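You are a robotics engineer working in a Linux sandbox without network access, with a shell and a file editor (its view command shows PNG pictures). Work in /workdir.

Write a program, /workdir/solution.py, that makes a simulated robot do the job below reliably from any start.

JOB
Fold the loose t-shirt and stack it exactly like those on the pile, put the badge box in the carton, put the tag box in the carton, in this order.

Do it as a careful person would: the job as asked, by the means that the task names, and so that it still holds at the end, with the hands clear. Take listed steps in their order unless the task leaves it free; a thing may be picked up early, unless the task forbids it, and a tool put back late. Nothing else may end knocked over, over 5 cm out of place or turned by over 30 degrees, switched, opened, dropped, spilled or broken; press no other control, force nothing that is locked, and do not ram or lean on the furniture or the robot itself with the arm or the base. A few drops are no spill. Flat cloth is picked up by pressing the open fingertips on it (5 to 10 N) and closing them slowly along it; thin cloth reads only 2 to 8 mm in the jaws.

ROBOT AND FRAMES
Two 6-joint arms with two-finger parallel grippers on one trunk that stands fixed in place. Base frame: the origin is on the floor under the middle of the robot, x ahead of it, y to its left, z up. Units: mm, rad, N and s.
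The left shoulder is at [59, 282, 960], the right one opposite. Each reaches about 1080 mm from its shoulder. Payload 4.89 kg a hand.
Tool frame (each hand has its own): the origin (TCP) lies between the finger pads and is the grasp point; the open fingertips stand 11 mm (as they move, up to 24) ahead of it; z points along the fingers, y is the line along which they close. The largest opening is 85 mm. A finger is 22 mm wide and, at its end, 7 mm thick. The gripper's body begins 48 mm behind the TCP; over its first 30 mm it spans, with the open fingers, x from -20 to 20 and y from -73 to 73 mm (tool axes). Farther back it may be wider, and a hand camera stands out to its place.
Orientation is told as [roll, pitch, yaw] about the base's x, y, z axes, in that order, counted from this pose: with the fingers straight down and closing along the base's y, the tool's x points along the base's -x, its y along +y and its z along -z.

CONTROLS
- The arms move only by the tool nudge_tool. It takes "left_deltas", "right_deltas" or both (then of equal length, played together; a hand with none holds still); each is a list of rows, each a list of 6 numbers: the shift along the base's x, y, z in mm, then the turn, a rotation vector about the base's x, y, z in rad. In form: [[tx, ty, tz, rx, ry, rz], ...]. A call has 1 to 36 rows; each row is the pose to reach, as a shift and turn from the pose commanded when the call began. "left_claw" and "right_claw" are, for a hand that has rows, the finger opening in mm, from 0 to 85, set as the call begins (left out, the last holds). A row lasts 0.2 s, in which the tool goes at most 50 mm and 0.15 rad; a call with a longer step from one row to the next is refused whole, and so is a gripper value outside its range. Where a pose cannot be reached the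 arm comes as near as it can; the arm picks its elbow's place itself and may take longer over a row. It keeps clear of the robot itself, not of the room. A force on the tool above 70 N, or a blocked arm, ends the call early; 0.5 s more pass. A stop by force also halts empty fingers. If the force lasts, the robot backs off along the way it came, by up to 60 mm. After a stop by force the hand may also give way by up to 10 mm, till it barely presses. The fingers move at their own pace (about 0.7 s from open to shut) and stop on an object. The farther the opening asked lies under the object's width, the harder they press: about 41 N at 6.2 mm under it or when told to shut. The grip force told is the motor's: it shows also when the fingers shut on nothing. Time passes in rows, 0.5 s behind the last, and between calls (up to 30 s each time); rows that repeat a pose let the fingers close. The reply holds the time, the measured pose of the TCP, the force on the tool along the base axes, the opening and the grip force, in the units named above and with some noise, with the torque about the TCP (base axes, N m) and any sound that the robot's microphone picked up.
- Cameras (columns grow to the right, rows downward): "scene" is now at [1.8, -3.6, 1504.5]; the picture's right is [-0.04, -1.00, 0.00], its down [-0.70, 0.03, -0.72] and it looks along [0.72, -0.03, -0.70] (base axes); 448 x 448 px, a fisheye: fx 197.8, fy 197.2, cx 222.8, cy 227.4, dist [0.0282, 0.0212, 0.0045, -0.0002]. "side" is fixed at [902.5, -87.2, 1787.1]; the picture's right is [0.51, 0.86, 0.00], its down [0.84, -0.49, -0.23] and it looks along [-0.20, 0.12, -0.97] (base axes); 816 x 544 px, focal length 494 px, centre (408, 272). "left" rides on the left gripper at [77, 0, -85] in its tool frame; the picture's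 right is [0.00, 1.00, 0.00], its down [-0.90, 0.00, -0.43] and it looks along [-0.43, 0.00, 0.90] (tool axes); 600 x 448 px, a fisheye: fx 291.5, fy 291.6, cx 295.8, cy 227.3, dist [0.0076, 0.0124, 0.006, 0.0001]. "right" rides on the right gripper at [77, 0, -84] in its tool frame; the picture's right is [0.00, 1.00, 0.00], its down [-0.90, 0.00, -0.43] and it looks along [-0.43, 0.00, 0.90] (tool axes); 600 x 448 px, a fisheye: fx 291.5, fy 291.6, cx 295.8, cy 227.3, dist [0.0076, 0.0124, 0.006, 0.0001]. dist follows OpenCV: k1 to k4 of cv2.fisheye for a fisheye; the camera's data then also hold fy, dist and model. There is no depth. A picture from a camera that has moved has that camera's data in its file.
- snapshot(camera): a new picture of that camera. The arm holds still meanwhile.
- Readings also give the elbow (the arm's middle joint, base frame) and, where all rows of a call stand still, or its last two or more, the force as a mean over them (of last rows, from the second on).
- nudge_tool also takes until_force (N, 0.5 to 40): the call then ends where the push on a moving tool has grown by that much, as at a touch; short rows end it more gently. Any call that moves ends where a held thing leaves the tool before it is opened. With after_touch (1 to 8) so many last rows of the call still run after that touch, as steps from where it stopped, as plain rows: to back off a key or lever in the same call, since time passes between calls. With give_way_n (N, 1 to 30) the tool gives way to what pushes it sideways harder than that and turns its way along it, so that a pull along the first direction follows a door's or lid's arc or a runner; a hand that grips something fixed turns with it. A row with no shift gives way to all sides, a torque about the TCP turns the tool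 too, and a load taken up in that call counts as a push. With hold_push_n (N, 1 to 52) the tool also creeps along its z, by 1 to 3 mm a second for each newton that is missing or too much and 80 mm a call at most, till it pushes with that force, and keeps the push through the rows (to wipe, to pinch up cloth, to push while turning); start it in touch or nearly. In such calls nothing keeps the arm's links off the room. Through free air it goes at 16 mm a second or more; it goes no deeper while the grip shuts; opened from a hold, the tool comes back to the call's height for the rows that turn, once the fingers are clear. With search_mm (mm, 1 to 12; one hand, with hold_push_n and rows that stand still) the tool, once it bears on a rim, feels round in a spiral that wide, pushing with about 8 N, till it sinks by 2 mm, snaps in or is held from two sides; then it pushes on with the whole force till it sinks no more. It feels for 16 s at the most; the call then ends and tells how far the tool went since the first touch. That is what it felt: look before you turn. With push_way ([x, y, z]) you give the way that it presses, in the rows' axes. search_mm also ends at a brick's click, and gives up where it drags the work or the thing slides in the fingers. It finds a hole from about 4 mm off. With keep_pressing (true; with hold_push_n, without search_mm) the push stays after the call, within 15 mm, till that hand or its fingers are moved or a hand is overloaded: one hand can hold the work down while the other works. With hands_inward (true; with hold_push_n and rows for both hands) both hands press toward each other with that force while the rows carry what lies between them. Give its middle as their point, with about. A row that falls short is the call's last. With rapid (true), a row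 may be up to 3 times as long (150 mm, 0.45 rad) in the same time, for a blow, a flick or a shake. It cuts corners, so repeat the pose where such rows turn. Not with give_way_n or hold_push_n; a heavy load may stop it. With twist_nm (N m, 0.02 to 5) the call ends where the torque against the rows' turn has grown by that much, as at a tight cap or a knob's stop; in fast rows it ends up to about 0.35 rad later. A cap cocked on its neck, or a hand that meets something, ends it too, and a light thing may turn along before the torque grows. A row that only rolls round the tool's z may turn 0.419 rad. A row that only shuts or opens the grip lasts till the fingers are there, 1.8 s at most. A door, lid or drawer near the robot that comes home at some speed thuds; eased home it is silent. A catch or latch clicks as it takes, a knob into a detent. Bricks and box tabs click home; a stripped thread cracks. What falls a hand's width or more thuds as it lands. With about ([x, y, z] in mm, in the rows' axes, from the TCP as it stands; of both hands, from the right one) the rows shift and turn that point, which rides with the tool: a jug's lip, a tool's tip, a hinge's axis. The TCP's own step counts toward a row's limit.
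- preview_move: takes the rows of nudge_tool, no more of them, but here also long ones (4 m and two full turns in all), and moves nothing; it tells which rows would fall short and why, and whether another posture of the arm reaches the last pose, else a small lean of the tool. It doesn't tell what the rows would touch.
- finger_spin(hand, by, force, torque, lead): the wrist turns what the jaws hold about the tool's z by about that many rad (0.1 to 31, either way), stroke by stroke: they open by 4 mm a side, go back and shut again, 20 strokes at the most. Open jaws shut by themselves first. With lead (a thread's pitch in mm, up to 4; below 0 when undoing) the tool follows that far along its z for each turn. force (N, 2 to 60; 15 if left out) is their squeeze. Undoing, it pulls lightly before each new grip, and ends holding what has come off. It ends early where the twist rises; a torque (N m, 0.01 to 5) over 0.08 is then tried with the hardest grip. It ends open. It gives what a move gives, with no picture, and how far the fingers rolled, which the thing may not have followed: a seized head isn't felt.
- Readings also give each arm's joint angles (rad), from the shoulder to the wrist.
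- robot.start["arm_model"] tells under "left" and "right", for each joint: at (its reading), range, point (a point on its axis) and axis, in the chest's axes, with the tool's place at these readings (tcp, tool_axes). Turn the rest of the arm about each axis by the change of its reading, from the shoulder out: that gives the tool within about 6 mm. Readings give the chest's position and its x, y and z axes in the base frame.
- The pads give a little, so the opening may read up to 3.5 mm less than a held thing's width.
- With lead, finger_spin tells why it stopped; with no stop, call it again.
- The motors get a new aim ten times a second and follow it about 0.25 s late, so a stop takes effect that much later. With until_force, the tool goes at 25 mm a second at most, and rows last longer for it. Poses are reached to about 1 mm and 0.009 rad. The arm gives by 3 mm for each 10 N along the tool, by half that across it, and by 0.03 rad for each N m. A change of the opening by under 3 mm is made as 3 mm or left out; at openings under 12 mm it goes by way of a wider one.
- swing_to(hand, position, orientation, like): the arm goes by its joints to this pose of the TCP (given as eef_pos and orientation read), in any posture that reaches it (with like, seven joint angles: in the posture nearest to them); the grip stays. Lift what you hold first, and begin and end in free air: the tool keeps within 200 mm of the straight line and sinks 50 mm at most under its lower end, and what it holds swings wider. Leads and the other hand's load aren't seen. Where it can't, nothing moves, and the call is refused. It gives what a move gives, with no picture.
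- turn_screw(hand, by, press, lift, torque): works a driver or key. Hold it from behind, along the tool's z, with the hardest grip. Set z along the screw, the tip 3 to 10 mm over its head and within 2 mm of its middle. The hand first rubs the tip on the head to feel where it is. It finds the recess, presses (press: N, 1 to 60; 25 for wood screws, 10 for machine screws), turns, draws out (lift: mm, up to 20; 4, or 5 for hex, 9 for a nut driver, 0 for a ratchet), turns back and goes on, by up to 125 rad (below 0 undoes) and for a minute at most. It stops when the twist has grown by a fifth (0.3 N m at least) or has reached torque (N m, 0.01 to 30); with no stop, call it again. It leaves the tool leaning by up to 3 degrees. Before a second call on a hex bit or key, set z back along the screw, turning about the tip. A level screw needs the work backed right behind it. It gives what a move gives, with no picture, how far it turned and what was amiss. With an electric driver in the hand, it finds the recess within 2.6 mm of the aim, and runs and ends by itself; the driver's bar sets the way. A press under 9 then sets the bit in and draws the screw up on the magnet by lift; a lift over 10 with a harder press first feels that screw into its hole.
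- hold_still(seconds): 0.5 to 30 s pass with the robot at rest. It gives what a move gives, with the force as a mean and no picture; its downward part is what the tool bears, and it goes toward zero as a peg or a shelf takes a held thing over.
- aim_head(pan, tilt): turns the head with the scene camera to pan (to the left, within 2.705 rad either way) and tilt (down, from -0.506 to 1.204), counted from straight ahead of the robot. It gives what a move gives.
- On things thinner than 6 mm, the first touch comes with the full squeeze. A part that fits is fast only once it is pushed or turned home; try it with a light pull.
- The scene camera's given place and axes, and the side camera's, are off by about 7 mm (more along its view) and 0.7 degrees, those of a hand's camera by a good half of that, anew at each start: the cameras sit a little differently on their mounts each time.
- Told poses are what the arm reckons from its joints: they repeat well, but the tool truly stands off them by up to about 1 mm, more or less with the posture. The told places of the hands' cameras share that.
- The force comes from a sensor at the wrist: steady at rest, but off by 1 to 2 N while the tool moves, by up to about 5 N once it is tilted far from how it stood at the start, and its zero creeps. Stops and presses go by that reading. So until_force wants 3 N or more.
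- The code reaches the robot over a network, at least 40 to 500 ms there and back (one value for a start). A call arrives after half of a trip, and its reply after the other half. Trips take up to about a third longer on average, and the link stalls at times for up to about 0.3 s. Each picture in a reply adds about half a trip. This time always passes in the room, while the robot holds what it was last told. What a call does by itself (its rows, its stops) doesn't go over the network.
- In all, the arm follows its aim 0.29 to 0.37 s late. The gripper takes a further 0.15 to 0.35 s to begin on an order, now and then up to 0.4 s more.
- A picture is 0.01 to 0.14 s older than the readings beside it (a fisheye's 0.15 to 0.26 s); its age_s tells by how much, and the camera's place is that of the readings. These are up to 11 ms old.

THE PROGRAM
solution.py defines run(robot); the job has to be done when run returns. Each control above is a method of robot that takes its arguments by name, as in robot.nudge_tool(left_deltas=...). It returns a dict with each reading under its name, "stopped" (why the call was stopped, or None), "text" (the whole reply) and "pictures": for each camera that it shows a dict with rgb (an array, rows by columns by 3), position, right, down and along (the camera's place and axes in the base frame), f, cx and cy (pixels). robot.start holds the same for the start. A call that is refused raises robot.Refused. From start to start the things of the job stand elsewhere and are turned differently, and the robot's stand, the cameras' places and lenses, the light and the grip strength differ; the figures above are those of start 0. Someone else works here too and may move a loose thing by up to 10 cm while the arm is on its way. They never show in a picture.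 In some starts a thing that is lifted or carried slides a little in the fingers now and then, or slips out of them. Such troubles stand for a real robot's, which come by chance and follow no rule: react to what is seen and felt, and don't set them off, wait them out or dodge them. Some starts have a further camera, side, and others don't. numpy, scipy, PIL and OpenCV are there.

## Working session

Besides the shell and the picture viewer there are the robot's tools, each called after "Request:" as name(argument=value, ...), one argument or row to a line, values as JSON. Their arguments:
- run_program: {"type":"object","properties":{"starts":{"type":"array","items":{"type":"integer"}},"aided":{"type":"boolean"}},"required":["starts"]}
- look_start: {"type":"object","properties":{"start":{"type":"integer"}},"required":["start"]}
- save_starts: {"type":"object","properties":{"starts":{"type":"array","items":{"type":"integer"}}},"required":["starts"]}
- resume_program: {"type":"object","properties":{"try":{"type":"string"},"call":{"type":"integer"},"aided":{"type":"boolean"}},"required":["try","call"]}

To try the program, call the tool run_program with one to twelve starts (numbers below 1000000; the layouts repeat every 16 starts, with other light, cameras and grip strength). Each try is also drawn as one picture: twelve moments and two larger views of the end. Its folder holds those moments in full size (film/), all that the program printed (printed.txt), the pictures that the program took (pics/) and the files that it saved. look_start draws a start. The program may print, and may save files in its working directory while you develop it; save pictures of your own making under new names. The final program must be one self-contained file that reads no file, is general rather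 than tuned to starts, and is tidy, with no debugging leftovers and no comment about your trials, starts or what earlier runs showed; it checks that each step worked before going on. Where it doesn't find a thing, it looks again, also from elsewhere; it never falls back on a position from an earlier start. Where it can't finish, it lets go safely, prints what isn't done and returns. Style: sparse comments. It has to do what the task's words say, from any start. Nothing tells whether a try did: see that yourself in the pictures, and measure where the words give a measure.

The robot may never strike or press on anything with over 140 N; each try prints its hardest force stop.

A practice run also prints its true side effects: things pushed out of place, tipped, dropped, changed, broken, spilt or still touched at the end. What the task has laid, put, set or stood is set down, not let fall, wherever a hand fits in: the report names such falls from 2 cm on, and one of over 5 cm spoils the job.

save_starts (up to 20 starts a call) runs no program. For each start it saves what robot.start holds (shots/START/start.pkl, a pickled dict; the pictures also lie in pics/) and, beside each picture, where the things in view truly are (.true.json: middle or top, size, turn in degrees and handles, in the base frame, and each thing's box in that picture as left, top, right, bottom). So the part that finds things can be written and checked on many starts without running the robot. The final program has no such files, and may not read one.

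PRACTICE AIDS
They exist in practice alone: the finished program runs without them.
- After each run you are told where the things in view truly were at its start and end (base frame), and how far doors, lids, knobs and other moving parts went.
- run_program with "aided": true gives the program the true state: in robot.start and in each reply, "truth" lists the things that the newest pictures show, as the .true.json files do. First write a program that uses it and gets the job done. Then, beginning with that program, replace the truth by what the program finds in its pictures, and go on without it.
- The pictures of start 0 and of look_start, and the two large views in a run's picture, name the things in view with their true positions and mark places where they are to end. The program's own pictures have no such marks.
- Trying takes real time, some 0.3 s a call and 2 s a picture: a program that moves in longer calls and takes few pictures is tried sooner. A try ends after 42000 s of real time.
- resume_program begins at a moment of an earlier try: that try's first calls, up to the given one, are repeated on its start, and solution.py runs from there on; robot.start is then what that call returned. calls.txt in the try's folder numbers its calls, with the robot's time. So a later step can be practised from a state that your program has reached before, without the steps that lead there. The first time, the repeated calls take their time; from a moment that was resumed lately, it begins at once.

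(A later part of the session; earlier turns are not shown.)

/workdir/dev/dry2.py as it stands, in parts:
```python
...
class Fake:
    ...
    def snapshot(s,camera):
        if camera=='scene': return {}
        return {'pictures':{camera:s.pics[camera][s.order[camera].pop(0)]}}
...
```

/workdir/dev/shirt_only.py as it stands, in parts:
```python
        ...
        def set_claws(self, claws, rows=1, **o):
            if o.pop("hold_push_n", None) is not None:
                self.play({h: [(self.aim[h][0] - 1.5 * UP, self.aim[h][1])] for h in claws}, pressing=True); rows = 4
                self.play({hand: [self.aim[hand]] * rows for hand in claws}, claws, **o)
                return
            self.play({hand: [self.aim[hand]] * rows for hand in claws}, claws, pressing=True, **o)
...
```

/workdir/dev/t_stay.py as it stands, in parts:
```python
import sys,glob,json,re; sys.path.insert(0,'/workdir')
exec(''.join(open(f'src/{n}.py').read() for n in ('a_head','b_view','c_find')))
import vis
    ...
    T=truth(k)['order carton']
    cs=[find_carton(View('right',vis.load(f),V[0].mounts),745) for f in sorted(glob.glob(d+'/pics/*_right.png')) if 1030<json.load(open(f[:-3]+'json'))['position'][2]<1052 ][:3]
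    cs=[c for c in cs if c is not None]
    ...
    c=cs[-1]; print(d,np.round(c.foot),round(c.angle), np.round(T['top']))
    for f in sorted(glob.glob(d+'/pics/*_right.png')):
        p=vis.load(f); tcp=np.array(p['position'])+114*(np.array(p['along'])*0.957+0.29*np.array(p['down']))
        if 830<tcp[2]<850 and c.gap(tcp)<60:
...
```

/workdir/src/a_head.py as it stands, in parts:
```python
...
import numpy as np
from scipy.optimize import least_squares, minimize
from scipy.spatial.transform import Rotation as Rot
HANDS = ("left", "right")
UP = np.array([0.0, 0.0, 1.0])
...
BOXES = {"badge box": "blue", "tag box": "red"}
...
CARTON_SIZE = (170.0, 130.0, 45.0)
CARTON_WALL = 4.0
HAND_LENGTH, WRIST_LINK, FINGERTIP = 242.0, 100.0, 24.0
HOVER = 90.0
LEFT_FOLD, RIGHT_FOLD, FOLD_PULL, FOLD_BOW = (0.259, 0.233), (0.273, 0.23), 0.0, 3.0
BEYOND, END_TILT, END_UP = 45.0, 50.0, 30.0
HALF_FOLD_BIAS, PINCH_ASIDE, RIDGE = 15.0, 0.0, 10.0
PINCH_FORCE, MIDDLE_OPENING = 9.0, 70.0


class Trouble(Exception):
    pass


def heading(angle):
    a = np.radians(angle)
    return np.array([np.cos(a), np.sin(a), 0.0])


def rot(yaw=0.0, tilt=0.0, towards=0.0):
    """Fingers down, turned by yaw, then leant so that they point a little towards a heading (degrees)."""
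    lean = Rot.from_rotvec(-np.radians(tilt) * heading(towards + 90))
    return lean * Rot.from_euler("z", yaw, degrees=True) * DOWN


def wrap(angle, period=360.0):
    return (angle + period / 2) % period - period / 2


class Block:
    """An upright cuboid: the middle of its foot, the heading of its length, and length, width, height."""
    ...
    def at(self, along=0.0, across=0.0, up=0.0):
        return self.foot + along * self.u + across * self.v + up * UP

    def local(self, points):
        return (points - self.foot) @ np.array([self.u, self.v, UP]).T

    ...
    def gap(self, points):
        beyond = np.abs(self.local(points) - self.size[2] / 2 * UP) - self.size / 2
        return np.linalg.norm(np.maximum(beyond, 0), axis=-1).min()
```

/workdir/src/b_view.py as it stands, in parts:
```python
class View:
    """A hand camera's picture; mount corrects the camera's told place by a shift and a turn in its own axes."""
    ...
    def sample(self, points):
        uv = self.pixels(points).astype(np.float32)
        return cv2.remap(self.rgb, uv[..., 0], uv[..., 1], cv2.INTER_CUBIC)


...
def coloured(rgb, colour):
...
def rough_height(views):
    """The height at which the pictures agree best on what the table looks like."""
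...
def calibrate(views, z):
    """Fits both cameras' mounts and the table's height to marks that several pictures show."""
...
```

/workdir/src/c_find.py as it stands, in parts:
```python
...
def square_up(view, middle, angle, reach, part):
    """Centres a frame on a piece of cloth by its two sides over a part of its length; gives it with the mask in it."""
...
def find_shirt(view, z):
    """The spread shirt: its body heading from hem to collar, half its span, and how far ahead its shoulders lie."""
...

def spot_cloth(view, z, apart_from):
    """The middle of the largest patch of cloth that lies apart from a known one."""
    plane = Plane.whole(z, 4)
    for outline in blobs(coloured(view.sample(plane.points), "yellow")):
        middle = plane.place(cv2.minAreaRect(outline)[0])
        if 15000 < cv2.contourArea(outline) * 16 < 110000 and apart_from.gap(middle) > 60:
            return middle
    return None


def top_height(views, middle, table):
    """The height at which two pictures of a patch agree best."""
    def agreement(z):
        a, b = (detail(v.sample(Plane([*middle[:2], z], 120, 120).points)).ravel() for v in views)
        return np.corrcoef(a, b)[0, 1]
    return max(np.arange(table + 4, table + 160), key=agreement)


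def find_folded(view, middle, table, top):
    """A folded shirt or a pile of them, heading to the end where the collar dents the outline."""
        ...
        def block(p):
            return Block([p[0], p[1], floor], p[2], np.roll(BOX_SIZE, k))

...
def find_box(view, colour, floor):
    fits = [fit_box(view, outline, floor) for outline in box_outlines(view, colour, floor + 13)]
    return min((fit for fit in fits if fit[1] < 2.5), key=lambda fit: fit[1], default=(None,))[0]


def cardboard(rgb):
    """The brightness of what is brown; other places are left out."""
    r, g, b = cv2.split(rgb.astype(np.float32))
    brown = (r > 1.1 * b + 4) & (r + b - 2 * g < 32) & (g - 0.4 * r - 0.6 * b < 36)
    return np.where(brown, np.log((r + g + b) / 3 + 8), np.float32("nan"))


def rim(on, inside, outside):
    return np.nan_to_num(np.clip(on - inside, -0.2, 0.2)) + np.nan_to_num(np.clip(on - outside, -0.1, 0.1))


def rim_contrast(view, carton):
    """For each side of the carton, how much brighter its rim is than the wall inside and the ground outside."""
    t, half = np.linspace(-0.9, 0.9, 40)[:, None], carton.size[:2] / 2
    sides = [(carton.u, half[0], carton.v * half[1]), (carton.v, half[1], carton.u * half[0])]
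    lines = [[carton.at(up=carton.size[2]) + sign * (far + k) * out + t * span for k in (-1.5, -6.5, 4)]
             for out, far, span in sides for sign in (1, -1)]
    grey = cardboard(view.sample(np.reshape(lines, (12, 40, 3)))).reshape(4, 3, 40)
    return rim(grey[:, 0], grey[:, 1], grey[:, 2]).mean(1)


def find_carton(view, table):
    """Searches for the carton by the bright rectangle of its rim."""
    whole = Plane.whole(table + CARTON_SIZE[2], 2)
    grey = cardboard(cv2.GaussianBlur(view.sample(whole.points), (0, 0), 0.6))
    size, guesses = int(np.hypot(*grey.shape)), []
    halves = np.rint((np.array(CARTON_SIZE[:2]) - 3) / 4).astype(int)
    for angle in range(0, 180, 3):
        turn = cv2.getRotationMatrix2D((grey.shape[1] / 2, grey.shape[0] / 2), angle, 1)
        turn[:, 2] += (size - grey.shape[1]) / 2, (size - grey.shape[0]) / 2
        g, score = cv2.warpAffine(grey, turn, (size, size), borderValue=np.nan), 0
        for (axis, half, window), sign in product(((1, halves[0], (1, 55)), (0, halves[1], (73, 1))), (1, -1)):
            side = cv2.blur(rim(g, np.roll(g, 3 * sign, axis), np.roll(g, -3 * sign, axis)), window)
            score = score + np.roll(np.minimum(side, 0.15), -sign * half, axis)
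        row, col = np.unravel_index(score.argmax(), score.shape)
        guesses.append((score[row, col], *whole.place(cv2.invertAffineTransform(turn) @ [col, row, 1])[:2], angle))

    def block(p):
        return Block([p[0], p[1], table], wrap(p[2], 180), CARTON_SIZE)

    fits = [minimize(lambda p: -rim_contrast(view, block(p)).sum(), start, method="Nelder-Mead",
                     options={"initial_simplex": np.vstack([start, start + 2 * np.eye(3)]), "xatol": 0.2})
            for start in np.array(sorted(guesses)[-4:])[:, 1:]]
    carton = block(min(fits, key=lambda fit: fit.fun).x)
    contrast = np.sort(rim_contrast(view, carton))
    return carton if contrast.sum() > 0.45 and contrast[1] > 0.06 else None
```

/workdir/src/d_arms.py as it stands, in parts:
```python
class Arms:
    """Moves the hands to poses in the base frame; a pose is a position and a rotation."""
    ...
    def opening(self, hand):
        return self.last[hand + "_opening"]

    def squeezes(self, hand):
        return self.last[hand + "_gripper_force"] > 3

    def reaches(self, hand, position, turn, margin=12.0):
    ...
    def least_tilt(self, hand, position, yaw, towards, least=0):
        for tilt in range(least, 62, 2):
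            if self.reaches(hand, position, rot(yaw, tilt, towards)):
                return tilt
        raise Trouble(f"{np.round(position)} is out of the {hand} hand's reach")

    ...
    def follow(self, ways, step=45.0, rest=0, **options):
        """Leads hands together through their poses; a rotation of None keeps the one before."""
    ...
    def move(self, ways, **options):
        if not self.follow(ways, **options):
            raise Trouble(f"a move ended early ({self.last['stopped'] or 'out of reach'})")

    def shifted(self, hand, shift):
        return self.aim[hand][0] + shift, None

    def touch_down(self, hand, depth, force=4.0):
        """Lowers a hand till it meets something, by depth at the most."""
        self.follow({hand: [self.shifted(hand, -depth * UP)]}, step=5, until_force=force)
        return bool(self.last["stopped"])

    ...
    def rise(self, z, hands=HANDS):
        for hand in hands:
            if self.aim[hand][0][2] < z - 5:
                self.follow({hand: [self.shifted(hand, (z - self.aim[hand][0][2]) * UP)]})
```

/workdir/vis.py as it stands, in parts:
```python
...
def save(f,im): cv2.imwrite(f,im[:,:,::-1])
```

```bash
cd /workdir && python - <<'EOF'
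s=open('dev/t_stay.py').read()
a=s.index("    cs=[find_carton"); b=s.index("    for f in sorted(glob.glob(d+'/pics/*_right.png')):\n        p=")
s=s[:a]+"    c=Block([*T['top'][:2],745],wrap(T['yaw']+90,180),CARTON_SIZE); print(d,c.foot,c.angle)\n"+s[b:]
open('dev/t_stay.py','w').write(s)
EOF
python dev/t_stay.py
```

```text
runs/009_start16 [ 955. -259.  745.] 16.0
   032_right.png [0.08 0.03 0.28 0.23] true 0.08 moved [0.03 0.05 0.07]
   037_right.png [0.06 0.18 0.28 0.23] true 0.18 moved [0.02 0.05 0.07]
   041_right.png [0.07 0.18 0.29 0.21] true 0.18 moved [0.03 0.04 0.08]
runs/009_start17 [ 953. -320.  745.] -7.0
   032_right.png [0.29 0.3  0.19 0.3 ] true 0.3 moved [0.03 0.04 0.1 ]
   036_right.png [0.29 0.3  0.21 0.3 ] true 0.3 moved [0.03 0.04 0.07]
   065_right.png [0.05 0.2  0.21 0.18] true 0.2 moved [0.04 0.07 0.1 ]
runs/009_start18 [ 959. -283.  745.] -29.0
   034_right.png [0.24 0.29 0.11 0.28] true 0.28 moved [0.03 0.05 0.06]
   082_right.png [0.26 0.26 0.11 0.17] true 0.17 moved [0.03 0.05 0.08]
runs/009_start20 [ 892. -336.  745.] 30.0
   034_right.png [0.27 0.26 0.3  0.06] true 0.27 moved [0.04 0.05 0.07]
   082_right.png [0.26 0.15 0.2  0.17] true 0.2 moved [0.04 0.06 0.09]
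runs/009_start21 [ 954. -313.  745.] -20.0
   033_right.png [0.29 0.3  0.23 0.23] true 0.23 moved [0.04 0.06 0.07]
runs/009_start29 [ 875. -328.  745.] -14.0
   031_right.png [0.29 0.29 0.1  0.29] true 0.29 moved [0.03 0.06 0.09]
   059_right.png [0.28 0.17 0.25 0.24] true 0.25 moved [0.02 0.04 0.07]
   064_right.png [0.28 0.16 0.23 0.22] true 0.23 moved [0.02 0.04 0.11]
   071_right.png [0.27 0.17 0.26 0.23] true 0.26 moved [0.02 0.05 0.16]
runs/010_start32 [ 955. -259.  745.] 16.0
   086_right.png [0.05 0.21 0.29 0.26] true 0.21 moved [0.02 0.04 0.07]
   133_right.png [0.07 0.27 0.22 0.27] true 0.27 moved [0.03 0.07 0.09]
runs/010_start35 [ 882. -335.  745.] -29.0
   074_right.png [0.05 0.3  0.29 0.26] true 0.29 moved [0.03 0.04 0.08]
   118_right.png [0.27 0.3  0.22 0.17] true 0.22 moved [0.03 0.06 0.07]
runs/010_start36 [ 892. -336.  745.] 30.0
   077_right.png [0.03 0.29 0.3  0.27] true 0.29 moved [0.03 0.05 0.1 ]
   124_right.png [0.12 0.16 0.25 0.27] true 0.16 moved [0.03 0.06 0.1 ]
runs/010_start41 [ 961. -299.  745.] 2.0
   074_right.png [0.01 0.   0.28 0.25] true 0.01 moved [0.03 0.05 0.08]
   079_right.png [0.06 0.3  0.2  0.2 ] true 0.2 moved [0.04 0.06 0.12]
   084_right.png [0.07 0.   0.29 0.24] true 0.07 moved [0.03 0.05 0.09]
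   089_right.png [0.03 0.18 0.27 0.25] true 0.18 moved [0.03 0.06 0.09]
   110_right.png [0.03 0.   0.29 0.24] true 0.03 moved [0.03 0.05 0.07]
   115_right.png [0.04 0.3  0.24 0.21] true 0.24 moved [0.03 0.06 0.07]
   120_right.png [0.01 0.01 0.28 0.23] true 0.01 moved [0.03 0.05 0.06]
   165_right.png [0.27 0.29 0.18 0.13] true 0.18 moved [0.04 0.06 0.11]
runs/010_start42 [ 958. -293.  745.] -2.0
runs/010_start47 [ 871. -343.  745.] 15.0
   074_right.png [0.03 0.3  0.3  0.18] true 0.3 moved [0.03 0.05 0.07]
   118_right.png [0.17 0.21 0.29 0.16] true 0.21 moved [0.04 0.06 0.08]
```

```bash
cd /workdir && grep -h " ! " runs/0{09,10,11,12,13,14,15}*/log.txt | grep -v touch_down | cut -c1-220 | head -20; grep -rh -i "fell short\|falls short\|short" runs/00[2-8]*/printed.txt | cut -c1-400 | head -5; grep -c . runs/015_start1/log.txt; cut -c1-170 runs/015_start1/log.txt
```

```text
[  62.8   163] take       r:[720.2, 257.5, 899.0] F[0.5, 0.8, 0.7] o76.3 g0.0 ! 
[  67.8   175] take       r:[720.2, 257.1, 898.5] F[0.3, 0.6, 0.6] o76.3 g0.0 ! 
[  72.8   187] take       r:[720.2, 257.1, 898.5] F[0.2, 0.8, 0.4] o76.3 g0.1 ! 
[  77.9   199] take       r:[720.2, 257.1, 898.5] F[0.3, 0.8, 0.7] o76.3 g0.0 ! 
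[  82.9   211] take       r:[720.2, 257.1, 898.5] F[0.4, 0.8, 0.9] o76.3 g0.1 ! 
[  87.9   223] take       r:[720.2, 257.1, 898.5] F[0.4, 0.8, 0.6] o76.3 g0.1 ! 
[  93.0   233] take       r:[720.2, 257.1, 898.5] F[0.5, 0.7, 0.5] o76.3 g0.1 ! 
[  97.8   244] take       r:[720.2, 257.1, 898.5] F[0.4, 0.7, 0.5] o76.3 g0.0 ! 
[ 102.8   254] take       r:[720.2, 257.1, 898.5] F[0.3, 0.9, 0.4] o76.3 g0.0 ! 
[ 107.8   265] take       r:[720.2, 257.1, 898.5] F[0.5, 0.8, 0.4] o76.3 g0.1 ! 
[ 112.7   275] take       r:[720.2, 257.1, 898.5] F[0.2, 0.7, 0.5] o76.3 g0.0 ! 
[ 117.7   286] take       r:[720.2, 257.1, 898.5] F[0.6, 0.6, 0.5] o76.3 g0.1 ! 
[  53.5   704] play       l:[812.9, 108.1, 760.3] F[0.0, 0.1, 3.1] o85.2 g0.5 ! stopped in row 7 (left hand): the force on the tool changed by as much as was asked; the commanded pose now li
[  52.6   803] play       l:[816.3, 106.0, 761.3] F[0.3, 0.9, 2.3] o85.3 g0.4 ! stopped in row 7 (left hand): the force on the tool changed by as much as was asked; the commanded pose now li
[  57.1   722] play       l:[814.9, 111.9, 760.8] F[-0.2, 0.4, 1.7] o85.3 g0.6 ! stopped in row 7 (left hand): the force on the tool changed by as much as was asked; the commanded pose now li
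[ 176.9  1517] bring      l:[725.6, 62.9, 793.6] F[0.0, 1.0, -0.1] o48.4 g0.0 ! stopped in row 11 (left hand): the held thing left the tool; the commanded pose is now the measured one
[  55.1   831] play       l:[814.6, 105.4, 760.6] F[0.0, 0.4, 2.7] o85.1 g1.0 ! stopped in row 7 (left hand): the force on the tool changed by as much as was asked; the commanded pose now li
[  31.7   485] fold_sides l:[984.0, 182.8, 1090.0] F[-1.5, -0.8, 0.0] o3.9 g41.7 r:[634.0, 171.8, 1059.2] F[1.2, 0.3, -0.1] o3.6 g11.6 ! 
[  57.2   910] play       l:[818.7, 108.0, 760.5] F[-0.7, -0.2, 1.9] o85.2 g1.2 ! stopped in row 7 (left hand): the force on the tool changed by as much as was asked; the commanded pose now li
[  54.4   769] play       l:[816.2, 106.9, 760.1] F[0.2, -0.4, 2.0] o85.1 g0.1 ! stopped in row 7 (left hand): the force on the tool changed by as much as was asked; the commanded pose now li
43
1 {} {'LEFT_FOLD': (0.2628398791540785, 0.2175226586102719), 'RIGHT_FOLD': (0.27794561933534745, 0.2054380664652568)}
[   2.4     6] survey     l:[699.9, 229.9, 1129.6] F[0.1, 0.1, 0.0] o85.2 g0.1 r:[699.7, -59.7, 1130.0] F[-0.6, -0.3, 0.3] o85.2 g0.1  
[   5.5    15] survey     l:[830.1, 500.7, 1059.8] F[0.3, 0.0, 0.0] o85.2 g0.1 r:[829.9, -270.4, 1049.8] F[0.2, 0.2, -0.1] o85.2 g0.0  
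[   9.7    25] survey     l:[800.0, 300.3, 1059.9] F[0.1, 0.5, -0.2] o85.2 g0.1 r:[800.0, -99.6, 1059.5] F[0.1, -0.4, -0.2] o85.2 g0.0  
   > calibrate 747.4502364126693
   > calibrate 747.4150728566374
   > square_up B([833.4, 98.6, 747.4],-0.0,[445.0, 331.0, 0.0])
   > find_shirt (B([833.4, 98.6, 747.4],-0.0,[445.0, 331.0, 0.0]), np.int64(257), np.int64(200))
   > square_up B([833.0, 98.3, 747.4],-0.1,[444.0, 330.0, 0.0])
   > find_shirt (B([833.0, 98.3, 747.4],-0.1,[444.0, 330.0, 0.0]), np.int64(256), np.int64(199))
[  19.8    60] pinch      l:[1007.3, 185.3, 785.1] F[1.1, 0.0, 0.1] o40.0 g0.0 r:[636.1, 170.8, 785.2] F[-0.4, 0.0, 0.7] o40.5 g0.1  
[  21.5    84] touch_down l:[1007.8, 185.5, 772.4] F[0.2, 0.2, 1.9] o40.0 g0.3 ! stopped in row 5 (left hand): the force on the tool changed by as much as was asked; the 
[  23.2   124] touch_down r:[636.1, 170.8, 771.3] F[-0.2, 0.0, 1.8] o40.5 g0.1 ! stopped in row 5 (right hand): the force on the tool changed by as much as was asked; the
[  25.8   241] set_claws  l:[1010.2, 184.4, 773.6] F[0.7, -1.8, 9.2] o4.8 g31.9 r:[637.3, 170.8, 772.6] F[2.0, 0.5, 8.7] o3.6 g31.6  
[  31.4   398] fold_sides l:[1003.0, 7.3, 942.6] F[-1.3, 0.2, -0.2] o4.8 g31.9 r:[631.1, 30.3, 904.8] F[2.2, 0.1, -0.2] o3.6 g31.7  
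[  35.1   497] fold_sides l:[1003.8, 185.7, 782.0] F[0.3, -0.9, 0.5] o4.8 g32.0 r:[632.2, 170.7, 781.6] F[0.5, -0.6, 1.0] o3.6 g31.9  
[  37.9   552] fold_sides l:[1004.4, 218.3, 845.5] F[0.8, -0.3, -0.1] o19.6 g0.1 r:[631.9, 203.5, 844.7] F[0.3, -0.3, 0.2] o19.6 g0.0  
STRIP [{'name': 'yellow t-shirt', 'centre': [845.0, 114.0, 753.0], 'corners': [[613.0, 45.0, 754.0], [1035.0, 26.0, 755.0], [1030.0, 202.0, 756.0], [614.0, 185.0, 757.0]]
[  41.8   563] play       l:[803.6, 110.5, 1000.7] F[0.2, -0.1, -0.8] o85.2 g0.0 r:[559.4, -170.1, 900.3] F[0.7, 0.2, 2.3] o85.2 g0.1  
   > square_up B([827.2, 110.2, 751.3],-1.0,[444.0, 162.0, 0.0])
   > spot_cloth [911.6000061  504.80004883 770.3       ]
[  45.1   573] play       l:[782.0, 469.8, 1035.2] F[0.2, -0.4, -0.1] o85.2 g0.1  
[  47.2   579] play       l:[912.2, 469.8, 1035.3] F[0.2, 0.0, 0.0] o85.2 g0.0  
   > square_up B([909.7, 497.8, 772.3],345.6,[220.0, 181.0, 0.0])
   > find_folded B([909.7, 497.8, 745.3],-14.4,[220.0, 181.0, 35.0])
[  51.5   589] play       l:[813.0, 111.2, 945.8] F[0.2, 0.2, 0.0] o85.2 g0.0  
[  53.3   597] play       l:[812.8, 111.4, 783.1] F[0.5, -0.3, 0.4] o70.4 g0.0  
[  55.3   628] play       l:[813.3, 111.3, 765.6] F[-0.1, 0.5, 2.3] o70.4 g0.6 ! stopped in row 6 (left hand): the force on the tool changed by as much as was asked; the 
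[  58.3   693] play       l:[813.0, 111.0, 773.0] F[-1.0, 0.5, 8.6] o7.1 g17.5  
[  62.2   777] play       l:[812.0, 109.8, 1041.3] F[0.3, 0.1, -0.9] o6.8 g15.6  
[  66.3   879] play       l:[1059.5, 461.9, 1041.6] F[0.8, -0.5, 0.1] o6.5 g14.6  
[  70.5  1057] play       l:[812.1, 522.5, 821.2] F[1.0, -0.2, 0.6] o6.0 g14.7  
[  73.9  1146] play       l:[764.3, 535.6, 970.8] F[0.6, -0.3, 0.6] o25.2 g0.1  
[  75.9  1152] set_claws  l:[764.3, 535.5, 970.9] F[0.5, -0.4, 0.6] o84.8 g0.0  
[  78.5  1158] look_down  l:[779.4, 463.1, 1035.4] F[0.2, 0.2, -0.5] o84.8 g0.1  
[  80.6  1165] look_down  l:[909.6, 462.6, 1035.6] F[0.7, 0.4, -0.2] o84.8 g0.0  
   > square_up B([914.3, 498.1, 805.3],344.2,[224.0, 162.0, 0.0])
   > find_folded B([914.3, 498.1, 745.3],-15.8,[224.0, 162.0, 68.0])
   > check_stack None
[  84.4  1176] check_stac r:[719.4, 150.6, 850.5] F[0.9, -0.7, 2.3] o85.2 g0.1  
[{'name': 'yellow t-shirt', 'centre': [909.0, 500.0, 801.0], 'corners': [[985.0, 377.0, 799.0], [1037.0, 559.0, 790.0], [832.0, 603.0, 805.0], [794.0, 454.0, 800.0]], 'to
[  86.1  1183] rise       r:[719.3, 149.9, 915.5] F[1.4, -0.3, 2.4] o85.2 g0.0  
[  89.5  1192] park       r:[619.4, -379.7, 1050.7] F[-0.2, -0.4, 0.4] o85.2 g0.0  
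```

```bash
cd /workdir && cp -r src src_015 && python - <<'EOF'
import re
def sub(path, old, new, n=1):
    s=open(path).read(); assert s.count(old)>=1, (path, old); open(path,'w').write(s.replace(old,new) if n==0 else s.replace(old,new,n))
A,B,C,D,E=(f'src/{n}.py' for n in ('a_head','b_view','c_find','d_arms','e_job'))
sub(A,'''LEFT_FOLD, RIGHT_FOLD, FOLD_PULL, FOLD_BOW = (0.259, 0.233), (0.273, 0.23), 0.0, 3.0
BEYOND, END_TILT, END_UP = 45.0, 50.0, 30.0
HALF_FOLD_BIAS, PINCH_ASIDE, RIDGE = 15.0, 0.0, 10.0
PINCH_FORCE, MIDDLE_OPENING = 9.0, 70.0


class Trouble(Exception):
    pass
''','''# Fold lines from the shirt's middle, at the shoulder and at the hem, as parts of its width.
LEFT_FOLD, RIGHT_FOLD = (0.259, 0.233), (0.273, 0.23)
HALF_FOLD_BIAS, BEYOND, RIDGE, END_TILT, END_UP = 15.0, 45.0, 10.0, 50.0, 30.0
PINCH_FORCE, MIDDLE_OPENING = 9.0, 70.0


class Trouble(Exception):
    pass


class Moved(Exception):
    pass
''')
sub(A,'from scipy.optimize','from scipy.ndimage import maximum_filter1d\nfrom scipy.optimize')
sub(C,'''def spot_cloth(view, z, apart_from):
    """The middle of the largest patch of cloth that lies apart from a known one."""''','''def spot_cloth(view, z, *apart_from):
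    """The middle of the largest patch of folded cloth that lies apart from the known ones."""''')
sub(C,'and apart_from.gap(middle) > 60:','and all(known.gap(middle) > 60 for known in apart_from):')
sub(C,'''def top_height(''','''def cloth_moved(before, now):
    """Whether the later of two pictures from one place shows cloth where the first shows bare table."""
    tint = []
    for rgb in (before, now):
        r, g, b = cv2.split(cv2.GaussianBlur(rgb.astype(np.float32), (0, 0), 1.0))
        tint.append(np.where(r > b + 15, (g - 0.4 * r - 0.6 * b) / (g + 10), np.nan))
    covered = (coloured(now, "yellow") > 0) & (tint[1] > tint[0] + 0.12)
    return cv2.erode(covered.astype(np.uint8), np.ones((3, 3), np.uint8)).sum() > 60


def top_height(''')
s=open(C).read()
a=s.index('def rim_contrast'); b=s.index('def find_carton')
s=s[:a]+'''def rim_contrast(view, carton, grown=0.0, shown_only=False):
    """For each side of the carton, how much brighter its rim is than the wall inside and the ground outside."""
    t, half = np.linspace(-0.9, 0.9, 40)[:, None], carton.size[:2] / 2
    sides = [(carton.u, half[0], carton.v * half[1]), (carton.v, half[1], carton.u * half[0])]
    lines = [[carton.at(up=carton.size[2]) + sign * (far + grown + k) * out + t * span for k in (-1.5, -6.5, 4)]
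             for out, far, span in sides for sign in (1, -1)]
    on, inner, outer = cardboard(view.sample(np.reshape(lines, (12, 40, 3)))).reshape(4, 3, 40).swapaxes(0, 1)
    shown = np.isfinite(on + inner) | (not shown_only)
    return (rim(on, inner, outer) * shown).sum(1) / np.maximum(shown.sum(1), 12)


def carton_stays(view, carton):
    """Whether an end and a side of the rim, as far as they are not hidden, still show in their place."""
    contrast = np.max([rim_contrast(view, carton, grown, True) for grown in range(-5, 6)], 0)
    return min(contrast[:2].max(), contrast[2:].max()) > 0.12


'''+s[b:]
open(C,'w').write(s)
EOF
cat > src/e_job.py <<'EOF'
class Bench:
    """The hands, their cameras and what is known of the table."""

    LOOKOUTS = ({"left": ([700, 230, 1130], rot(0, 15)), "right": ([700, -60, 1130], rot(0, 15))},
                {"left": ([830, 500, 1060], rot(0, 5)), "right": ([830, -270, 1050], rot(0, 5))},
                {"left": ([800, 300, 1060], rot(-90)), "right": ([800, -100, 1060], rot(90))})
    PARKS = {"left": ([620, 480, 1050], rot()), "right": ([620, -380, 1050], rot())}

    def __init__(self, robot):
        self.robot, self.arms = robot, Arms(robot)
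        self.mounts = {hand: np.zeros(6) for hand in HANDS}
        self.table, self.things, self.views, self.scene = None, {}, [], None

    def look(self, hand):
        return View(hand, self.robot.snapshot(camera=hand)["pictures"][hand], self.mounts)

    def overview(self):
        return np.asarray(self.robot.snapshot(camera="scene")["pictures"]["scene"]["rgb"], np.uint8)

    def look_down(self, hand, point, height, yaw):
        """Looks at a point from about straight above."""
        position = np.array([*point[:2], self.table + height]) + 35 * heading(yaw)
        turn = rot(yaw, self.arms.least_tilt(hand, position, yaw, 0), 0)
        self.arms.move({hand: [(position, turn)]}, rest=2)
        return self.look(hand)

    def clear(self):
        self.arms.rise(900 if self.table is None else self.table + 170)

    def park(self, *hands):
        self.arms.rise(self.table + 170, hands)
        self.arms.move({hand: [self.PARKS[hand]] for hand in hands}, claws=dict.fromkeys(hands, 85))

    def survey(self):
        self.clear()
        for poses in self.LOOKOUTS:
            self.arms.move({hand: [pose] for hand, pose in poses.items()}, claws=dict.fromkeys(HANDS, 85), rest=2)
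            yield from (self.look(hand) for hand in HANDS)

    def search(self, name, finder, views=()):
        """Tries the given views, then looks over the whole table."""
        for view in chain(views, self.survey()):
            found = finder(view)
            if found is not None:
                return found
        raise Trouble(f"the {name} was not found")

    def watchful(self, step, *arguments):
        """Runs a step, and begins it anew with fresh pictures if cloth was moved before the fingers came down."""
        for _ in range(2):
            self.scene = self.overview()
            try:
                return step(self, *arguments)
            except Moved:
                self.views = list(self.survey())
        self.scene = None
        return step(self, *arguments)


def pinch(bench, grips, opening, thickness=1.5):
    """Presses open fingertips on the cloth and shuts them along it; gives the height of each touch."""
    arms = bench.arms
    for attempt, least in enumerate((thickness, thickness, 1.5, 1.5)):
        arms.move({hand: [(p + up * UP, r) for up in (85, 38)] for hand, (p, r) in grips.items()},
                  claws=dict.fromkeys(grips, opening))
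        if attempt == 0 and bench.scene is not None and cloth_moved(bench.scene, bench.overview()):
            raise Moved
        touched = [arms.touch_down(hand, 40) for hand in grips]
        heights = {hand: arms.pose(hand)[0][2] for hand in grips}
        if all(touched):
            arms.set_claws(dict.fromkeys(grips, 0), rows=2, hold_push_n=PINCH_FORCE)
            if all(least < arms.opening(hand) < 15 for hand in grips):
                return heights
            arms.set_claws(dict.fromkeys(grips, opening), hold_push_n=PINCH_FORCE)
    raise Trouble("the fingers did not get hold of the cloth")


def check_hold(arms, *hands):
    if any(arms.opening(hand) < 1.5 for hand in hands):
        raise Trouble("the shirt slipped from the fingers")


def measure_shirt(bench):
    """What find_shirt gives, as the mean of both hands' first views where they show it."""
    def finder(view):
        return find_shirt(view, bench.table)
    sights = list(filter(None, map(finder, bench.views[:2]))) or [bench.search("loose t-shirt", finder, bench.views[2:])]
    bodies, spans, shoulders = zip(*sights)
    angle = bodies[0].angle + np.mean([wrap(b.angle - bodies[0].angle) for b in bodies])
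    body = Block(np.mean([b.foot for b in bodies], 0), angle, np.mean([b.size for b in bodies], 0))
    return body, np.mean(spans), np.mean(shoulders)


def fold_sides(bench):
    """Lifts the shirt by one fold line and lays it down in a Z, so that both sides end up beneath its front."""
    arms = bench.arms
    body, span, shoulder = measure_shirt(bench)
    along = np.array([shoulder - 25, 25 - body.size[0] / 2])
    line, crease = np.array([LEFT_FOLD, RIGHT_FOLD]) * body.size[1]
    hang, turn, flap = line[0] + span + np.array([20, 5]), line + crease + 25, body.size[1] / 2 - crease
    low = arms.least_tilt("left", body.at(along[0], line[0], 85), body.angle, body.angle, 24)

    def ways(*stations, back=4):
        """Stations give, for both hands or each, the offset from the shirt's middle and the height, then the left's lean."""
        return {hand: [(body.at(along[k] - back, np.resize(across, 2)[k], np.resize(up, 2)[k]),
                        rot(body.angle, (low + lean, 8)[k], body.angle)) for across, up, lean in stations]
                for k, hand in enumerate(HANDS)}

    heights = pinch(bench, {hand: way[0] for hand, way in ways((line, 0, 0), back=0).items()}, 40)
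    bench.table = body.foot[2] = heights["right"] - FINGERTIP - 2
    arms.move(ways((line, 100, 4), (line, hang, 18), (1.1 * flap - crease, turn + flap, 18),
                   (10 - crease, turn + 5, 18), (-crease, turn, 18)), step=28)
    check_hold(arms, *HANDS)
    arms.move(ways(((line - crease) / 2 + 6, turn / 2 + 21, 10), (line, 36, 2)), step=20)
    arms.move(ways((line, 36, 2), (line, 36, 2), (line + 23, 48, 2), (line + 33, 100, 2)),
              step=15, claws=dict.fromkeys(HANDS, 20))
    arms.move({"left": [(body.at(-30, 12, 255), rot(body.angle - 90))], "right": [Bench.PARKS["right"]]},
              claws=dict.fromkeys(HANDS, 85))
    return body


def measure_strip(bench, body):
    """The shirt with its sides folded under, seen from above; checks that it has a strip's shape."""
    middle = body.at(0, 12)
    for shift in (-30, 20, -80):
        bench.arms.move({"left": [(middle + shift * body.u + 255 * UP, rot(body.angle - 90))]}, rest=2)
        view = bench.look("left")
        spotted = spot_cloth(view, bench.table + 6)
        found = None if spotted is None else square_up(view, spotted, body.angle, 300, (0.1, 0.8))
        if found and 0.4 < found[0].size[1] / body.size[1] < 0.62 and abs(found[0].size[0] - body.size[0]) < 60:
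            return Block([*found[0].foot[:2], bench.table], found[0].angle, found[0].size)
    raise Trouble("the sides did not fold under")


def measure_pile(bench, middle):
    """Looks twice from above, for the height and the outline, and again if the pile was not in the middle."""
    for _ in range(3):
        views = [bench.look_down("left", middle + [back, 0, 0], 290, -90) for back in (-130, 0)]
        pile = find_folded(views[1], middle, bench.table, top_height(views, middle, bench.table))
        if pile is None or np.linalg.norm((pile.foot - middle)[:2]) < 35:
            return pile
        middle = pile.foot
    return None


def locate_pile(bench, strip):
    for views in (bench.views, ()):
        pile = measure_pile(bench, bench.search("pile", lambda view: spot_cloth(view, bench.table + 25, strip), views))
        if pile is not None and abs(pile.angle) < 60:
            return pile
        bench.park("left")
    raise Trouble("the pile's outline is unclear or turned out of reach")


def stack(bench, body):
    """Pinches up the middle of the strip, so that it hangs in half, and lays it on the pile with the collar on top."""
    arms = bench.arms
    bench.park("right")
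    strip = measure_strip(bench, body)
    pile = locate_pile(bench, strip)
    grip = strip.at(-HALF_FOLD_BIAS), rot(strip.angle - 90)
    hang, top, yaw = strip.size[0] / 2 + HALF_FOLD_BIAS + 14, pile.size[2] + 10, pile.angle - 90
    starts = [pile.at(pile.size[0] / 2 + beyond, 2, top + hang) for beyond in np.linspace(BEYOND, 12, 8)]
    first = next((p for p in starts if arms.reaches("left", p, rot(yaw, 44, pile.angle))), starts[-1])
    last = pile.at(RIDGE - pile.size[0] / 2, 0, top + END_UP)
    tilt = arms.least_tilt("left", first, yaw, pile.angle)
    arms.move({"left": [(grip[0] + 200 * UP, grip[1])]})
    pinch(bench, {"left": grip}, MIDDLE_OPENING, 5.0)
    arms.move({"left": [(grip[0] + (top + hang + 5) * UP, None)]}, step=30, rest=1)
    arms.move({"left": [(first, rot(yaw, tilt, pile.angle))]}, step=35, rest=2)
    check_hold(arms, "left")
    first = first - 22 * UP - 6 * pile.u
    arms.move({"left": [(first + f * (last - first), rot(yaw, tilt + (END_TILT - tilt) * f ** 2, pile.angle))
                        for f in np.linspace(0, 1, 17)]}, step=40)
    away = (0, 0), (0, 0), (-30, 15), (-50, 70), (-50, 150)
    arms.move({"left": [(last + back * pile.u + up * UP, None) for back, up in away]}, step=20, claws={"left": 25})
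    return pile


def is_square(bench, pile):
    """Checks that the shirt lies on the pile; tells whether their edges agree."""
    bench.arms.set_claws({"left": 85})
    new = measure_pile(bench, pile.foot) or measure_pile(bench, pile.foot + [-20, -20, 0])
    if new is None or new.size[2] < pile.size[2] + 10:
        raise Trouble("the shirt does not lie on the pile")
    bench.things["pile"] = Block(new.foot, new.angle, new.size + 10)
    edges = np.abs(pile.local(new.foot)[:2]) + np.abs(new.size - pile.size)[:2] / 2
    return edges.max() < 25 and abs(wrap(new.angle - pile.angle)) < 12


def hand_hull(position, turn, opening):
    """Points on the fingers, the gripper's body and the camera."""
    half = opening / 2
    profile = [*np.linspace([half + 7, 20], [half + 12, -8], 4), *np.linspace([half + 22, -22], [73, -50], 3), [73, -78]]
    points = [(x, side * y, z) for y, z in profile for x in (-13, 0, 13) for side in (-1, 1)]
    return position + turn.apply(points + list(product((55, 77, 99), (-22, 0, 22), (-65,))))


def walls(carton):
    length, width, height = carton.size
    ends = [Block(carton.at(s * (length - CARTON_WALL) / 2), carton.angle, [CARTON_WALL, width, height]) for s in (-1, 1)]
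    return ends + [Block(carton.at(0, s * (width - CARTON_WALL) / 2), carton.angle, [length, CARTON_WALL, height])
                   for s in (-1, 1)]


def inside(box, carton):
    return np.all(np.abs(carton.local(box.corners())[:, :2]) < carton.size[:2] / 2 + 4)


class Grip:
    """A hold on a box from above, across its width, leant about the line along which the fingers close."""

    def __init__(self, hand, box, quarter, tilt):
        self.hand, self.tilt, self.kind = hand, tilt, (hand, quarter, tilt)
        self.yaw = wrap(box.angle + 90 * quarter)
        self.size = box.size[[1, 0, 2]] if quarter % 2 else box.size
        self.offset = np.array([0.0, 0.0, max(FINGERTIP + 5, box.size[2] - 4)])

    def pose(self, foot, yaw, up=0.0):
        return Block(foot, yaw, self.size).at(*self.offset) + up * UP, rot(yaw, self.tilt, yaw)


class Packer:
    """Puts boxes in the carton; what only the left hand reaches is first brought to a free spot for the right."""

    def __init__(self, bench, relay):
        self.bench, self.arms, self.things, self.relay = bench, bench.arms, bench.things, relay
        self.carton, self.doubts, self.failed = None, 0, set()

    def others(self, name):
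        return [block for other, block in self.things.items() if other != name]

    def room(self, name, grip, foot, yaw, extra):
        """The clearance of the hand at a place; None where the arm does not get there."""
        poses = [grip.pose(foot, yaw, up) for up in (0, HOVER)]
        if abs(yaw) > 130 or not all(self.arms.reaches(grip.hand, *pose) for pose in poses):
            return None
        points = hand_hull(*poses[0], grip.size[1] + extra)
        return min(block.gap(points) for block in walls(self.carton) + self.others(name))

    def gaps(self, grip, foot, yaw, blocks):
        corners = Block(foot, yaw, grip.size).corners()
        points = (corners[:, None] + corners[None]).reshape(-1, 3) / 2
        return [block.gap(points) for block in blocks]

    def slot(self, name, grip):
        """The best place in the carton for this hold: merit, foot and yaw. The first box leaves the near end free."""
        carton, options = self.carton, []
        taken = [box for box in self.others(name) if inside(box, carton)]
        taken = taken or [Block(carton.at(-50), carton.angle, [70, carton.size[1], 20])]
        for along, across, quarter in product(range(-54, 55, 6), (0, -15, 15), (0, -1, 1)):
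            foot, yaw = carton.at(along, across, CARTON_WALL), carton.angle + 90 * quarter
            room = self.room(name, grip, foot, yaw, 16)
            if room is not None:
                room = min(room + 4, 22, *self.gaps(grip, foot, yaw, walls(carton) + taken))
                if room > 6:
                    options.append((room - 0.05 * abs(across) - 0.03 * abs(yaw), foot, yaw))
        return max(options, key=lambda option: option[0], default=None)

    def spot(self, name, grip):
        """A place on the bare table from where the right hand can take the box."""
        for yaw, shift in product((0, -45, 45, -90, 90), (0, 70, -70)):
            foot = self.relay + [0, shift, 0]
            if min(self.room(name, grip, foot, yaw, 24) or 0, *self.gaps(grip, foot, yaw, self.others(name))) > 20:
                return 20.0, foot, yaw
        return None

    def choose(self, name, box):
        """The hold with the most room round it, and whether it takes the box all the way to the carton."""
        plans = [("right", self.slot), ("left", self.spot), ("right", self.spot)]
        for hand, target in plans if box.foot[1] < 180 else plans[1:2]:
            options = []
            for quarter, tilt in product(range(4), (0, 12, 24, 34)):
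                grip = Grip(hand, box, quarter, tilt)
                room = None if grip.kind in self.failed else self.room(name, grip, box.foot, grip.yaw, 24)
                place = target(name, grip) if room is not None and room > 2 else None
                if place:
                    options.append((min(room, 20) + place[0] - 0.15 * tilt - 0.03 * abs(grip.yaw), grip))
            if options:
                return max(options, key=lambda option: option[0])[1], target == self.slot
        raise Trouble(f"the {name} or the carton is out of reach")

    def locate(self, name, views=()):
        self.things[name] = self.bench.search(name, lambda view: find_box(view, BOXES[name], self.bench.table), views)
        return self.things[name]

    def locate_carton(self):
        """Looks at the carton from above, noting the boxes in sight; gives that view."""
        bench, views = self.bench, bench_views(self)
        for _ in range(3):
            if self.carton is None:
                self.carton, views = bench.search("carton", lambda view: find_carton(view, bench.table), views), ()
            bench.park("left")
            bench.arms.rise(bench.table + 170, ["right"])
            view = bench.look_down("right", self.carton.foot, 220, 0)
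            before, self.carton = self.carton, find_carton(view, bench.table)
            if self.carton is not None and np.linalg.norm(self.carton.foot - before.foot) < 20:
                boxes = {name: find_box(view, colour, bench.table) for name, colour in BOXES.items()}
                self.things.update({name: box for name, box in boxes.items() if box is not None})
                return view
        raise Trouble("the carton was not found")

    def take(self, name, grip):
        """Comes down on the box, looking again on the way, and grips it lightly; False if it is not there."""
        arms, hand, box = self.arms, grip.hand, self.things[name]
        arms.rise(grip.pose(box.foot, grip.yaw, HOVER)[0][2] - 20, [hand])
        for up in (HOVER, box.size[2] + 8):
            if not arms.follow({hand: [grip.pose(box.foot, grip.yaw, up)]}, claws={hand: min(85, grip.size[1] + 24)}, rest=2):
                self.failed.add(grip.kind)
                return False
            seen = find_box(self.bench.look(hand), BOXES[name], self.bench.table)
            if seen is None:
                return False
            turned = wrap(seen.angle - box.angle, 180)
            moved = np.linalg.norm(seen.foot - box.foot) > 15 or abs(turned) > 15 or seen.size[2] != box.size[2]
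            self.things[name] = box = seen
            if moved:
                return False
            grip.yaw += turned
        arms.move({hand: [grip.pose(box.foot, grip.yaw, up)]})
        if arms.touch_down(hand, up):
            return False
        for under in (4, 7):
            arms.set_claws({hand: grip.size[1] - under}, rows=2)
            if arms.squeezes(hand):
                return abs(arms.opening(hand) - grip.size[1]) < 7
        return False

    def carry(self, name, grip, foot, yaw):
        """Carries the box low, rising only over what is in the way; gives its last height, or None if it did not get there."""
        solids, table = [self.carton] + self.others(name), self.bench.table

        def height(place, angle):
            return next((up for up in range(20, 200, 5) if min(
                *(block.gap(hand_hull(*grip.pose(place, angle, up), grip.size[1])) for block in solids),
                *self.gaps(grip, place + up * UP, angle, solids)) > 14), 200)

        places = np.linspace([*self.things[name].foot[:2], table], [*foot[:2], table], 13)
        angles = np.linspace(grip.yaw, yaw, 13)
        ups = maximum_filter1d(list(map(height, places, angles)), 5)
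        way = list(map(grip.pose, places, angles, ups))
        arrived = self.arms.follow({grip.hand: way}, step=30, rest=2)
        self.things[name], grip.yaw = Block(places[-1], yaw, grip.size), yaw
        return ups[-1] if arrived and self.arms.squeezes(grip.hand) else None

    def set_down(self, name, grip, place):
        """Carries the box to a place and lowers it till it stands; False, and still held or lost, if that fails."""
        if place is None:
            return False
        _, foot, yaw = place
        up = self.carry(name, grip, foot, yaw)
        if up is None:
            return False
        top = self.arms.aim[grip.hand][0][2]
        self.arms.touch_down(grip.hand, up + 8, 3.5)
        if self.arms.pose(grip.hand)[0][2] < grip.pose(foot, yaw, 16)[0][2]:
            return True
        self.arms.rise(top, [grip.hand])
        return False

    def over_carton(self, name, grip):
        """Brings the box over the carton's middle and looks whether the carton has stayed and how the box sits."""
        up = self.carry(name, grip, self.carton.foot, self.slot(name, grip)[2])
        if up is None:
            return False
        view, held = self.bench.look(grip.hand), self.things[name]
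        box = find_box(view, BOXES[name], self.bench.table + up)
        if box is not None and abs(held.local(box.foot)[0]) > 5:
            grip.offset[0] -= held.local(box.foot)[0]
        return self.doubts >= 2 or carton_stays(view, self.carton)

    def bring(self, name, grip, to_carton):
        """Sets the held box down in the carton, or else on the table, unless it slips out first."""
        if to_carton:
            if self.over_carton(name, grip) and self.set_down(name, grip, self.slot(name, grip)):
                return
            self.doubts += self.arms.squeezes(grip.hand)
        for _ in range(2):
            if not self.arms.squeezes(grip.hand) or self.set_down(name, grip, self.spot(name, grip)):
                return
        raise Trouble(f"no way was found to set the {name} down")

    def let_go(self, grip):
        arms, hand = self.arms, grip.hand
        arms.set_claws({hand: min(85, max(arms.opening(hand), grip.size[1]) + 16)}, rows=2)
        arms.rise(self.bench.table + HOVER + 30, [hand])
        arms.set_claws({hand: 85})

    def pack(self, name):
        """Works on a box till a look from above shows it in the carton."""
        views, self.doubts, self.failed = [self.locate_carton()], 0, set()
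        for _ in range(12):
            box = self.locate(name, views)
            if inside(box, self.carton):
                return
            grip, to_carton = self.choose(name, box)
            self.bench.park(HANDS[grip.hand == "left"])
            taken = self.take(name, grip)
            if taken:
                self.bring(name, grip, to_carton)
            self.let_go(grip)
            views = [self.bench.look(grip.hand)]
            if taken and to_carton:
                views.insert(0, self.locate_carton())
        raise Trouble(f"the {name} could not be put in the carton")


def let_go_safely(bench):
    """Sets down whatever is still held, opens the fingers and lifts the hands clear."""
    arms = bench.arms
    holding = [hand for hand in HANDS if arms.squeezes(hand) and arms.opening(hand) > 1.5]
    if holding:
        depth = max(5, min(arms.pose(hand)[0][2] for hand in holding) - bench.table - FINGERTIP)
        arms.follow({hand: [arms.shifted(hand, -depth * UP)] for hand in holding}, step=5, until_force=4.0)
    arms.set_claws({hand: min(85, arms.opening(hand) + 20) for hand in HANDS}, rows=2)
    bench.clear()


def run(robot):
    bench = Bench(robot)
    steps = ["fold and stack the t-shirt"] + [f"put the {name} in the carton" for name in BOXES]
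    try:
        bench.views = views = list(bench.survey())
        bench.table = calibrate(views, calibrate(views, rough_height(views[:4])))
        body = bench.watchful(fold_sides)
        if not is_square(bench, bench.watchful(stack, body)):
            print("not done: the folded shirt lies on the pile, but not square with it")
        steps.pop(0)
        packer = Packer(bench, body.at(-110, -50))
        for name in BOXES:
            packer.pack(name)
            steps.pop(0)
        bench.park(*HANDS)
    except (Trouble, robot.Refused) as trouble:
        print(f"stopped: {trouble}; not done: {', '.join(steps) or 'parking the hands'}")
        let_go_safely(bench)
EOF
sed -i 's/bench, views = self.bench, bench_views(self)/bench, views = self.bench, self.bench.views[3:]/' src/e_job.py
cat dev/watch.py; cat dev/dry2.py | head -70
```

```text
_stack, _check, _play2 = stack, check_stack, Arms.play
def stack(bench, body, views):
    park = Bench.PARKS["right"]
    Bench.PARKS["right"] = ([560, -170, 900], rot(55, 65, 55))
    def play(self, rows, claws=None, **o):
        ok = _play2(self, rows, claws, **o)
        if self.opening("left") < 15 and self.pose("left")[0][2] > 1000 and self.pose("left")[0][1] < 200:
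            keep("hang", bench.look("right"))
        return ok
    Arms.play = play
    try:
        return _stack(bench, body, views)
    finally:
        Arms.play = _play2; Bench.PARKS["right"] = park
def keep(name, view):
    import pickle
    o, a = view.pose()
    pickle.dump({**view.picture, "position": o, "right": a[0], "down": a[1], "along": a[2]}, open(name + ".pkl", "wb"))
_look = Bench.look
def look(self, hand):
    v = _look(self, hand)
    f = sys._getframe(1); names = []
    while f: names.append(f.f_code.co_name); f = f.f_back
    if names[0] == "stack" and hand == "left": keep("strip", v)
    if "measure_pile" in names: keep("top" if "check_stack" in names else "pile", v)
    return v
Bench.look = look
def check_stack(bench, pile):
    try:
        return _check(bench, pile)
    finally:
        bench.arms.move({"right": [([720, 150, 850], rot(70, 60, 70))]}, rest=1)
        keep("flank", bench.look("right"))
        note([t for t in bench.robot.snapshot(camera="left").get("truth", []) if t["name"] == "yellow t-shirt"])
        bench.park("right")
# kinematic stand-in replaying pictures of run 008 where it can; checks row limits in the shirt part
import sys,pickle,importlib.util,os,glob,numpy as np
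sys.path.insert(0,'/workdir'); import vis
from scipy.spatial.transform import Rotation as Rot
sp=importlib.util.spec_from_file_location('s','/workdir/solution.py'); S=importlib.util.module_from_spec(sp); sp.loader.exec_module(S)
os.chdir('/tmp'); open('log.txt','w')
class Fake:
    class Refused(Exception): pass
    def __init__(s,k):
        s.start=pickle.load(open(f'/workdir/shots/{k}/start.pkl','rb')); s.st=dict(s.start)
        s.pics={h:[vis.load(f) for f in sorted(glob.glob(f'/workdir/runs/008_start{k}/pics/*_{h}.png'))] for h in S.HANDS}
        s.order={'left':[1,2,3,4,1,2,1,2,2,2],'right':[1,2,3,1,1,1,1]}
    def nudge_tool(s,**a):
        s.st=dict(s.st); s.st['stopped']=None
        for h in S.HANDS:
            rows=a.get(h+'_deltas')
            if rows is None: continue
            assert len(rows)<=36
            p=np.array(s.st[h+'_eef_pos']); r=Rot.from_euler('xyz',s.st[h+'_orientation']); prev=np.zeros(6)
            for w in np.array(rows):
                assert np.linalg.norm(w[:3]-prev[:3])<=50.01 and (Rot.from_rotvec(w[3:])*Rot.from_rotvec(prev[3:]).inv()).magnitude()<=.1501
                prev=w
                if not RA.reaches(h,p+w[:3],Rot.from_rotvec(w[3:])*r*S.DOWN,6): print('short',h,(p+w[:3]).round())
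            q=p+prev[:3]
            if 'until_force' in a and q[2]<770: q[2]=770; s.st['stopped']='touch'
            if h+'_claw' in a: s.st[h+'_opening']=max(4,a[h+'_claw'])
            s.st[h+'_eef_pos']=q.tolist(); s.st[h+'_orientation']=(Rot.from_rotvec(prev[3:])*r).as_euler('xyz').tolist(); n=len(rows)
        s.st['time_s']+=n*.2+.7
        return s.st
    def snapshot(s,camera):
        if camera=='scene': return {}
        return {'pictures':{camera:s.pics[camera][s.order[camera].pop(0)]}}
for k in map(int,sys.argv[1:]):
    f=Fake(k); S.Bench.look.__globals__; RA=S.Arms(f); S.run(f)
```

```bash
cd /workdir && sed -i 's/        bench, views = self.bench, self.bench.views\[3:\]\n        for _ in range(3)/X/' src/e_job.py && python - <<'EOF'
s=open('src/e_job.py').read()
s=s.replace("self.bench.views[3:]\n        for _ in range(3):","self.bench.views[3:]\n        for _ in range(5):")
open('src/e_job.py','w').write(s)
import glob,cv2,numpy as np
exec(''.join(open(f'src/{n}.py').read() for n in ('a_head','b_view','c_find')))
from PIL import Image
fs=sorted(glob.glob('runs/01[2345]*/pics/022_scene.png'))[:24:3]
out=[]
for f in fs:
    rgb=np.array(Image.open(f).convert('RGB'))[60:330,60:390]
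    r,g,b=cv2.split(cv2.GaussianBlur(rgb.astype(np.float32),(0,0),1.0))
    t=(g-.4*r-.6*b)/(g+10)
    m=np.zeros_like(rgb); m[r>b+15]=(80,80,80); m[r>1.35*b+5]=(160,160,160); m[coloured(np.array(Image.open(f).convert('RGB')),'yellow')[60:330,60:390]>0]=(255,255,0)
    out.append(np.vstack([rgb,m,np.dstack([np.clip(t*500,0,255).astype(np.uint8)]*3)]))
Image.fromarray(np.hstack(out[:6])).save('/tmp/m.png')
EOF
```

```text
(no output)
```

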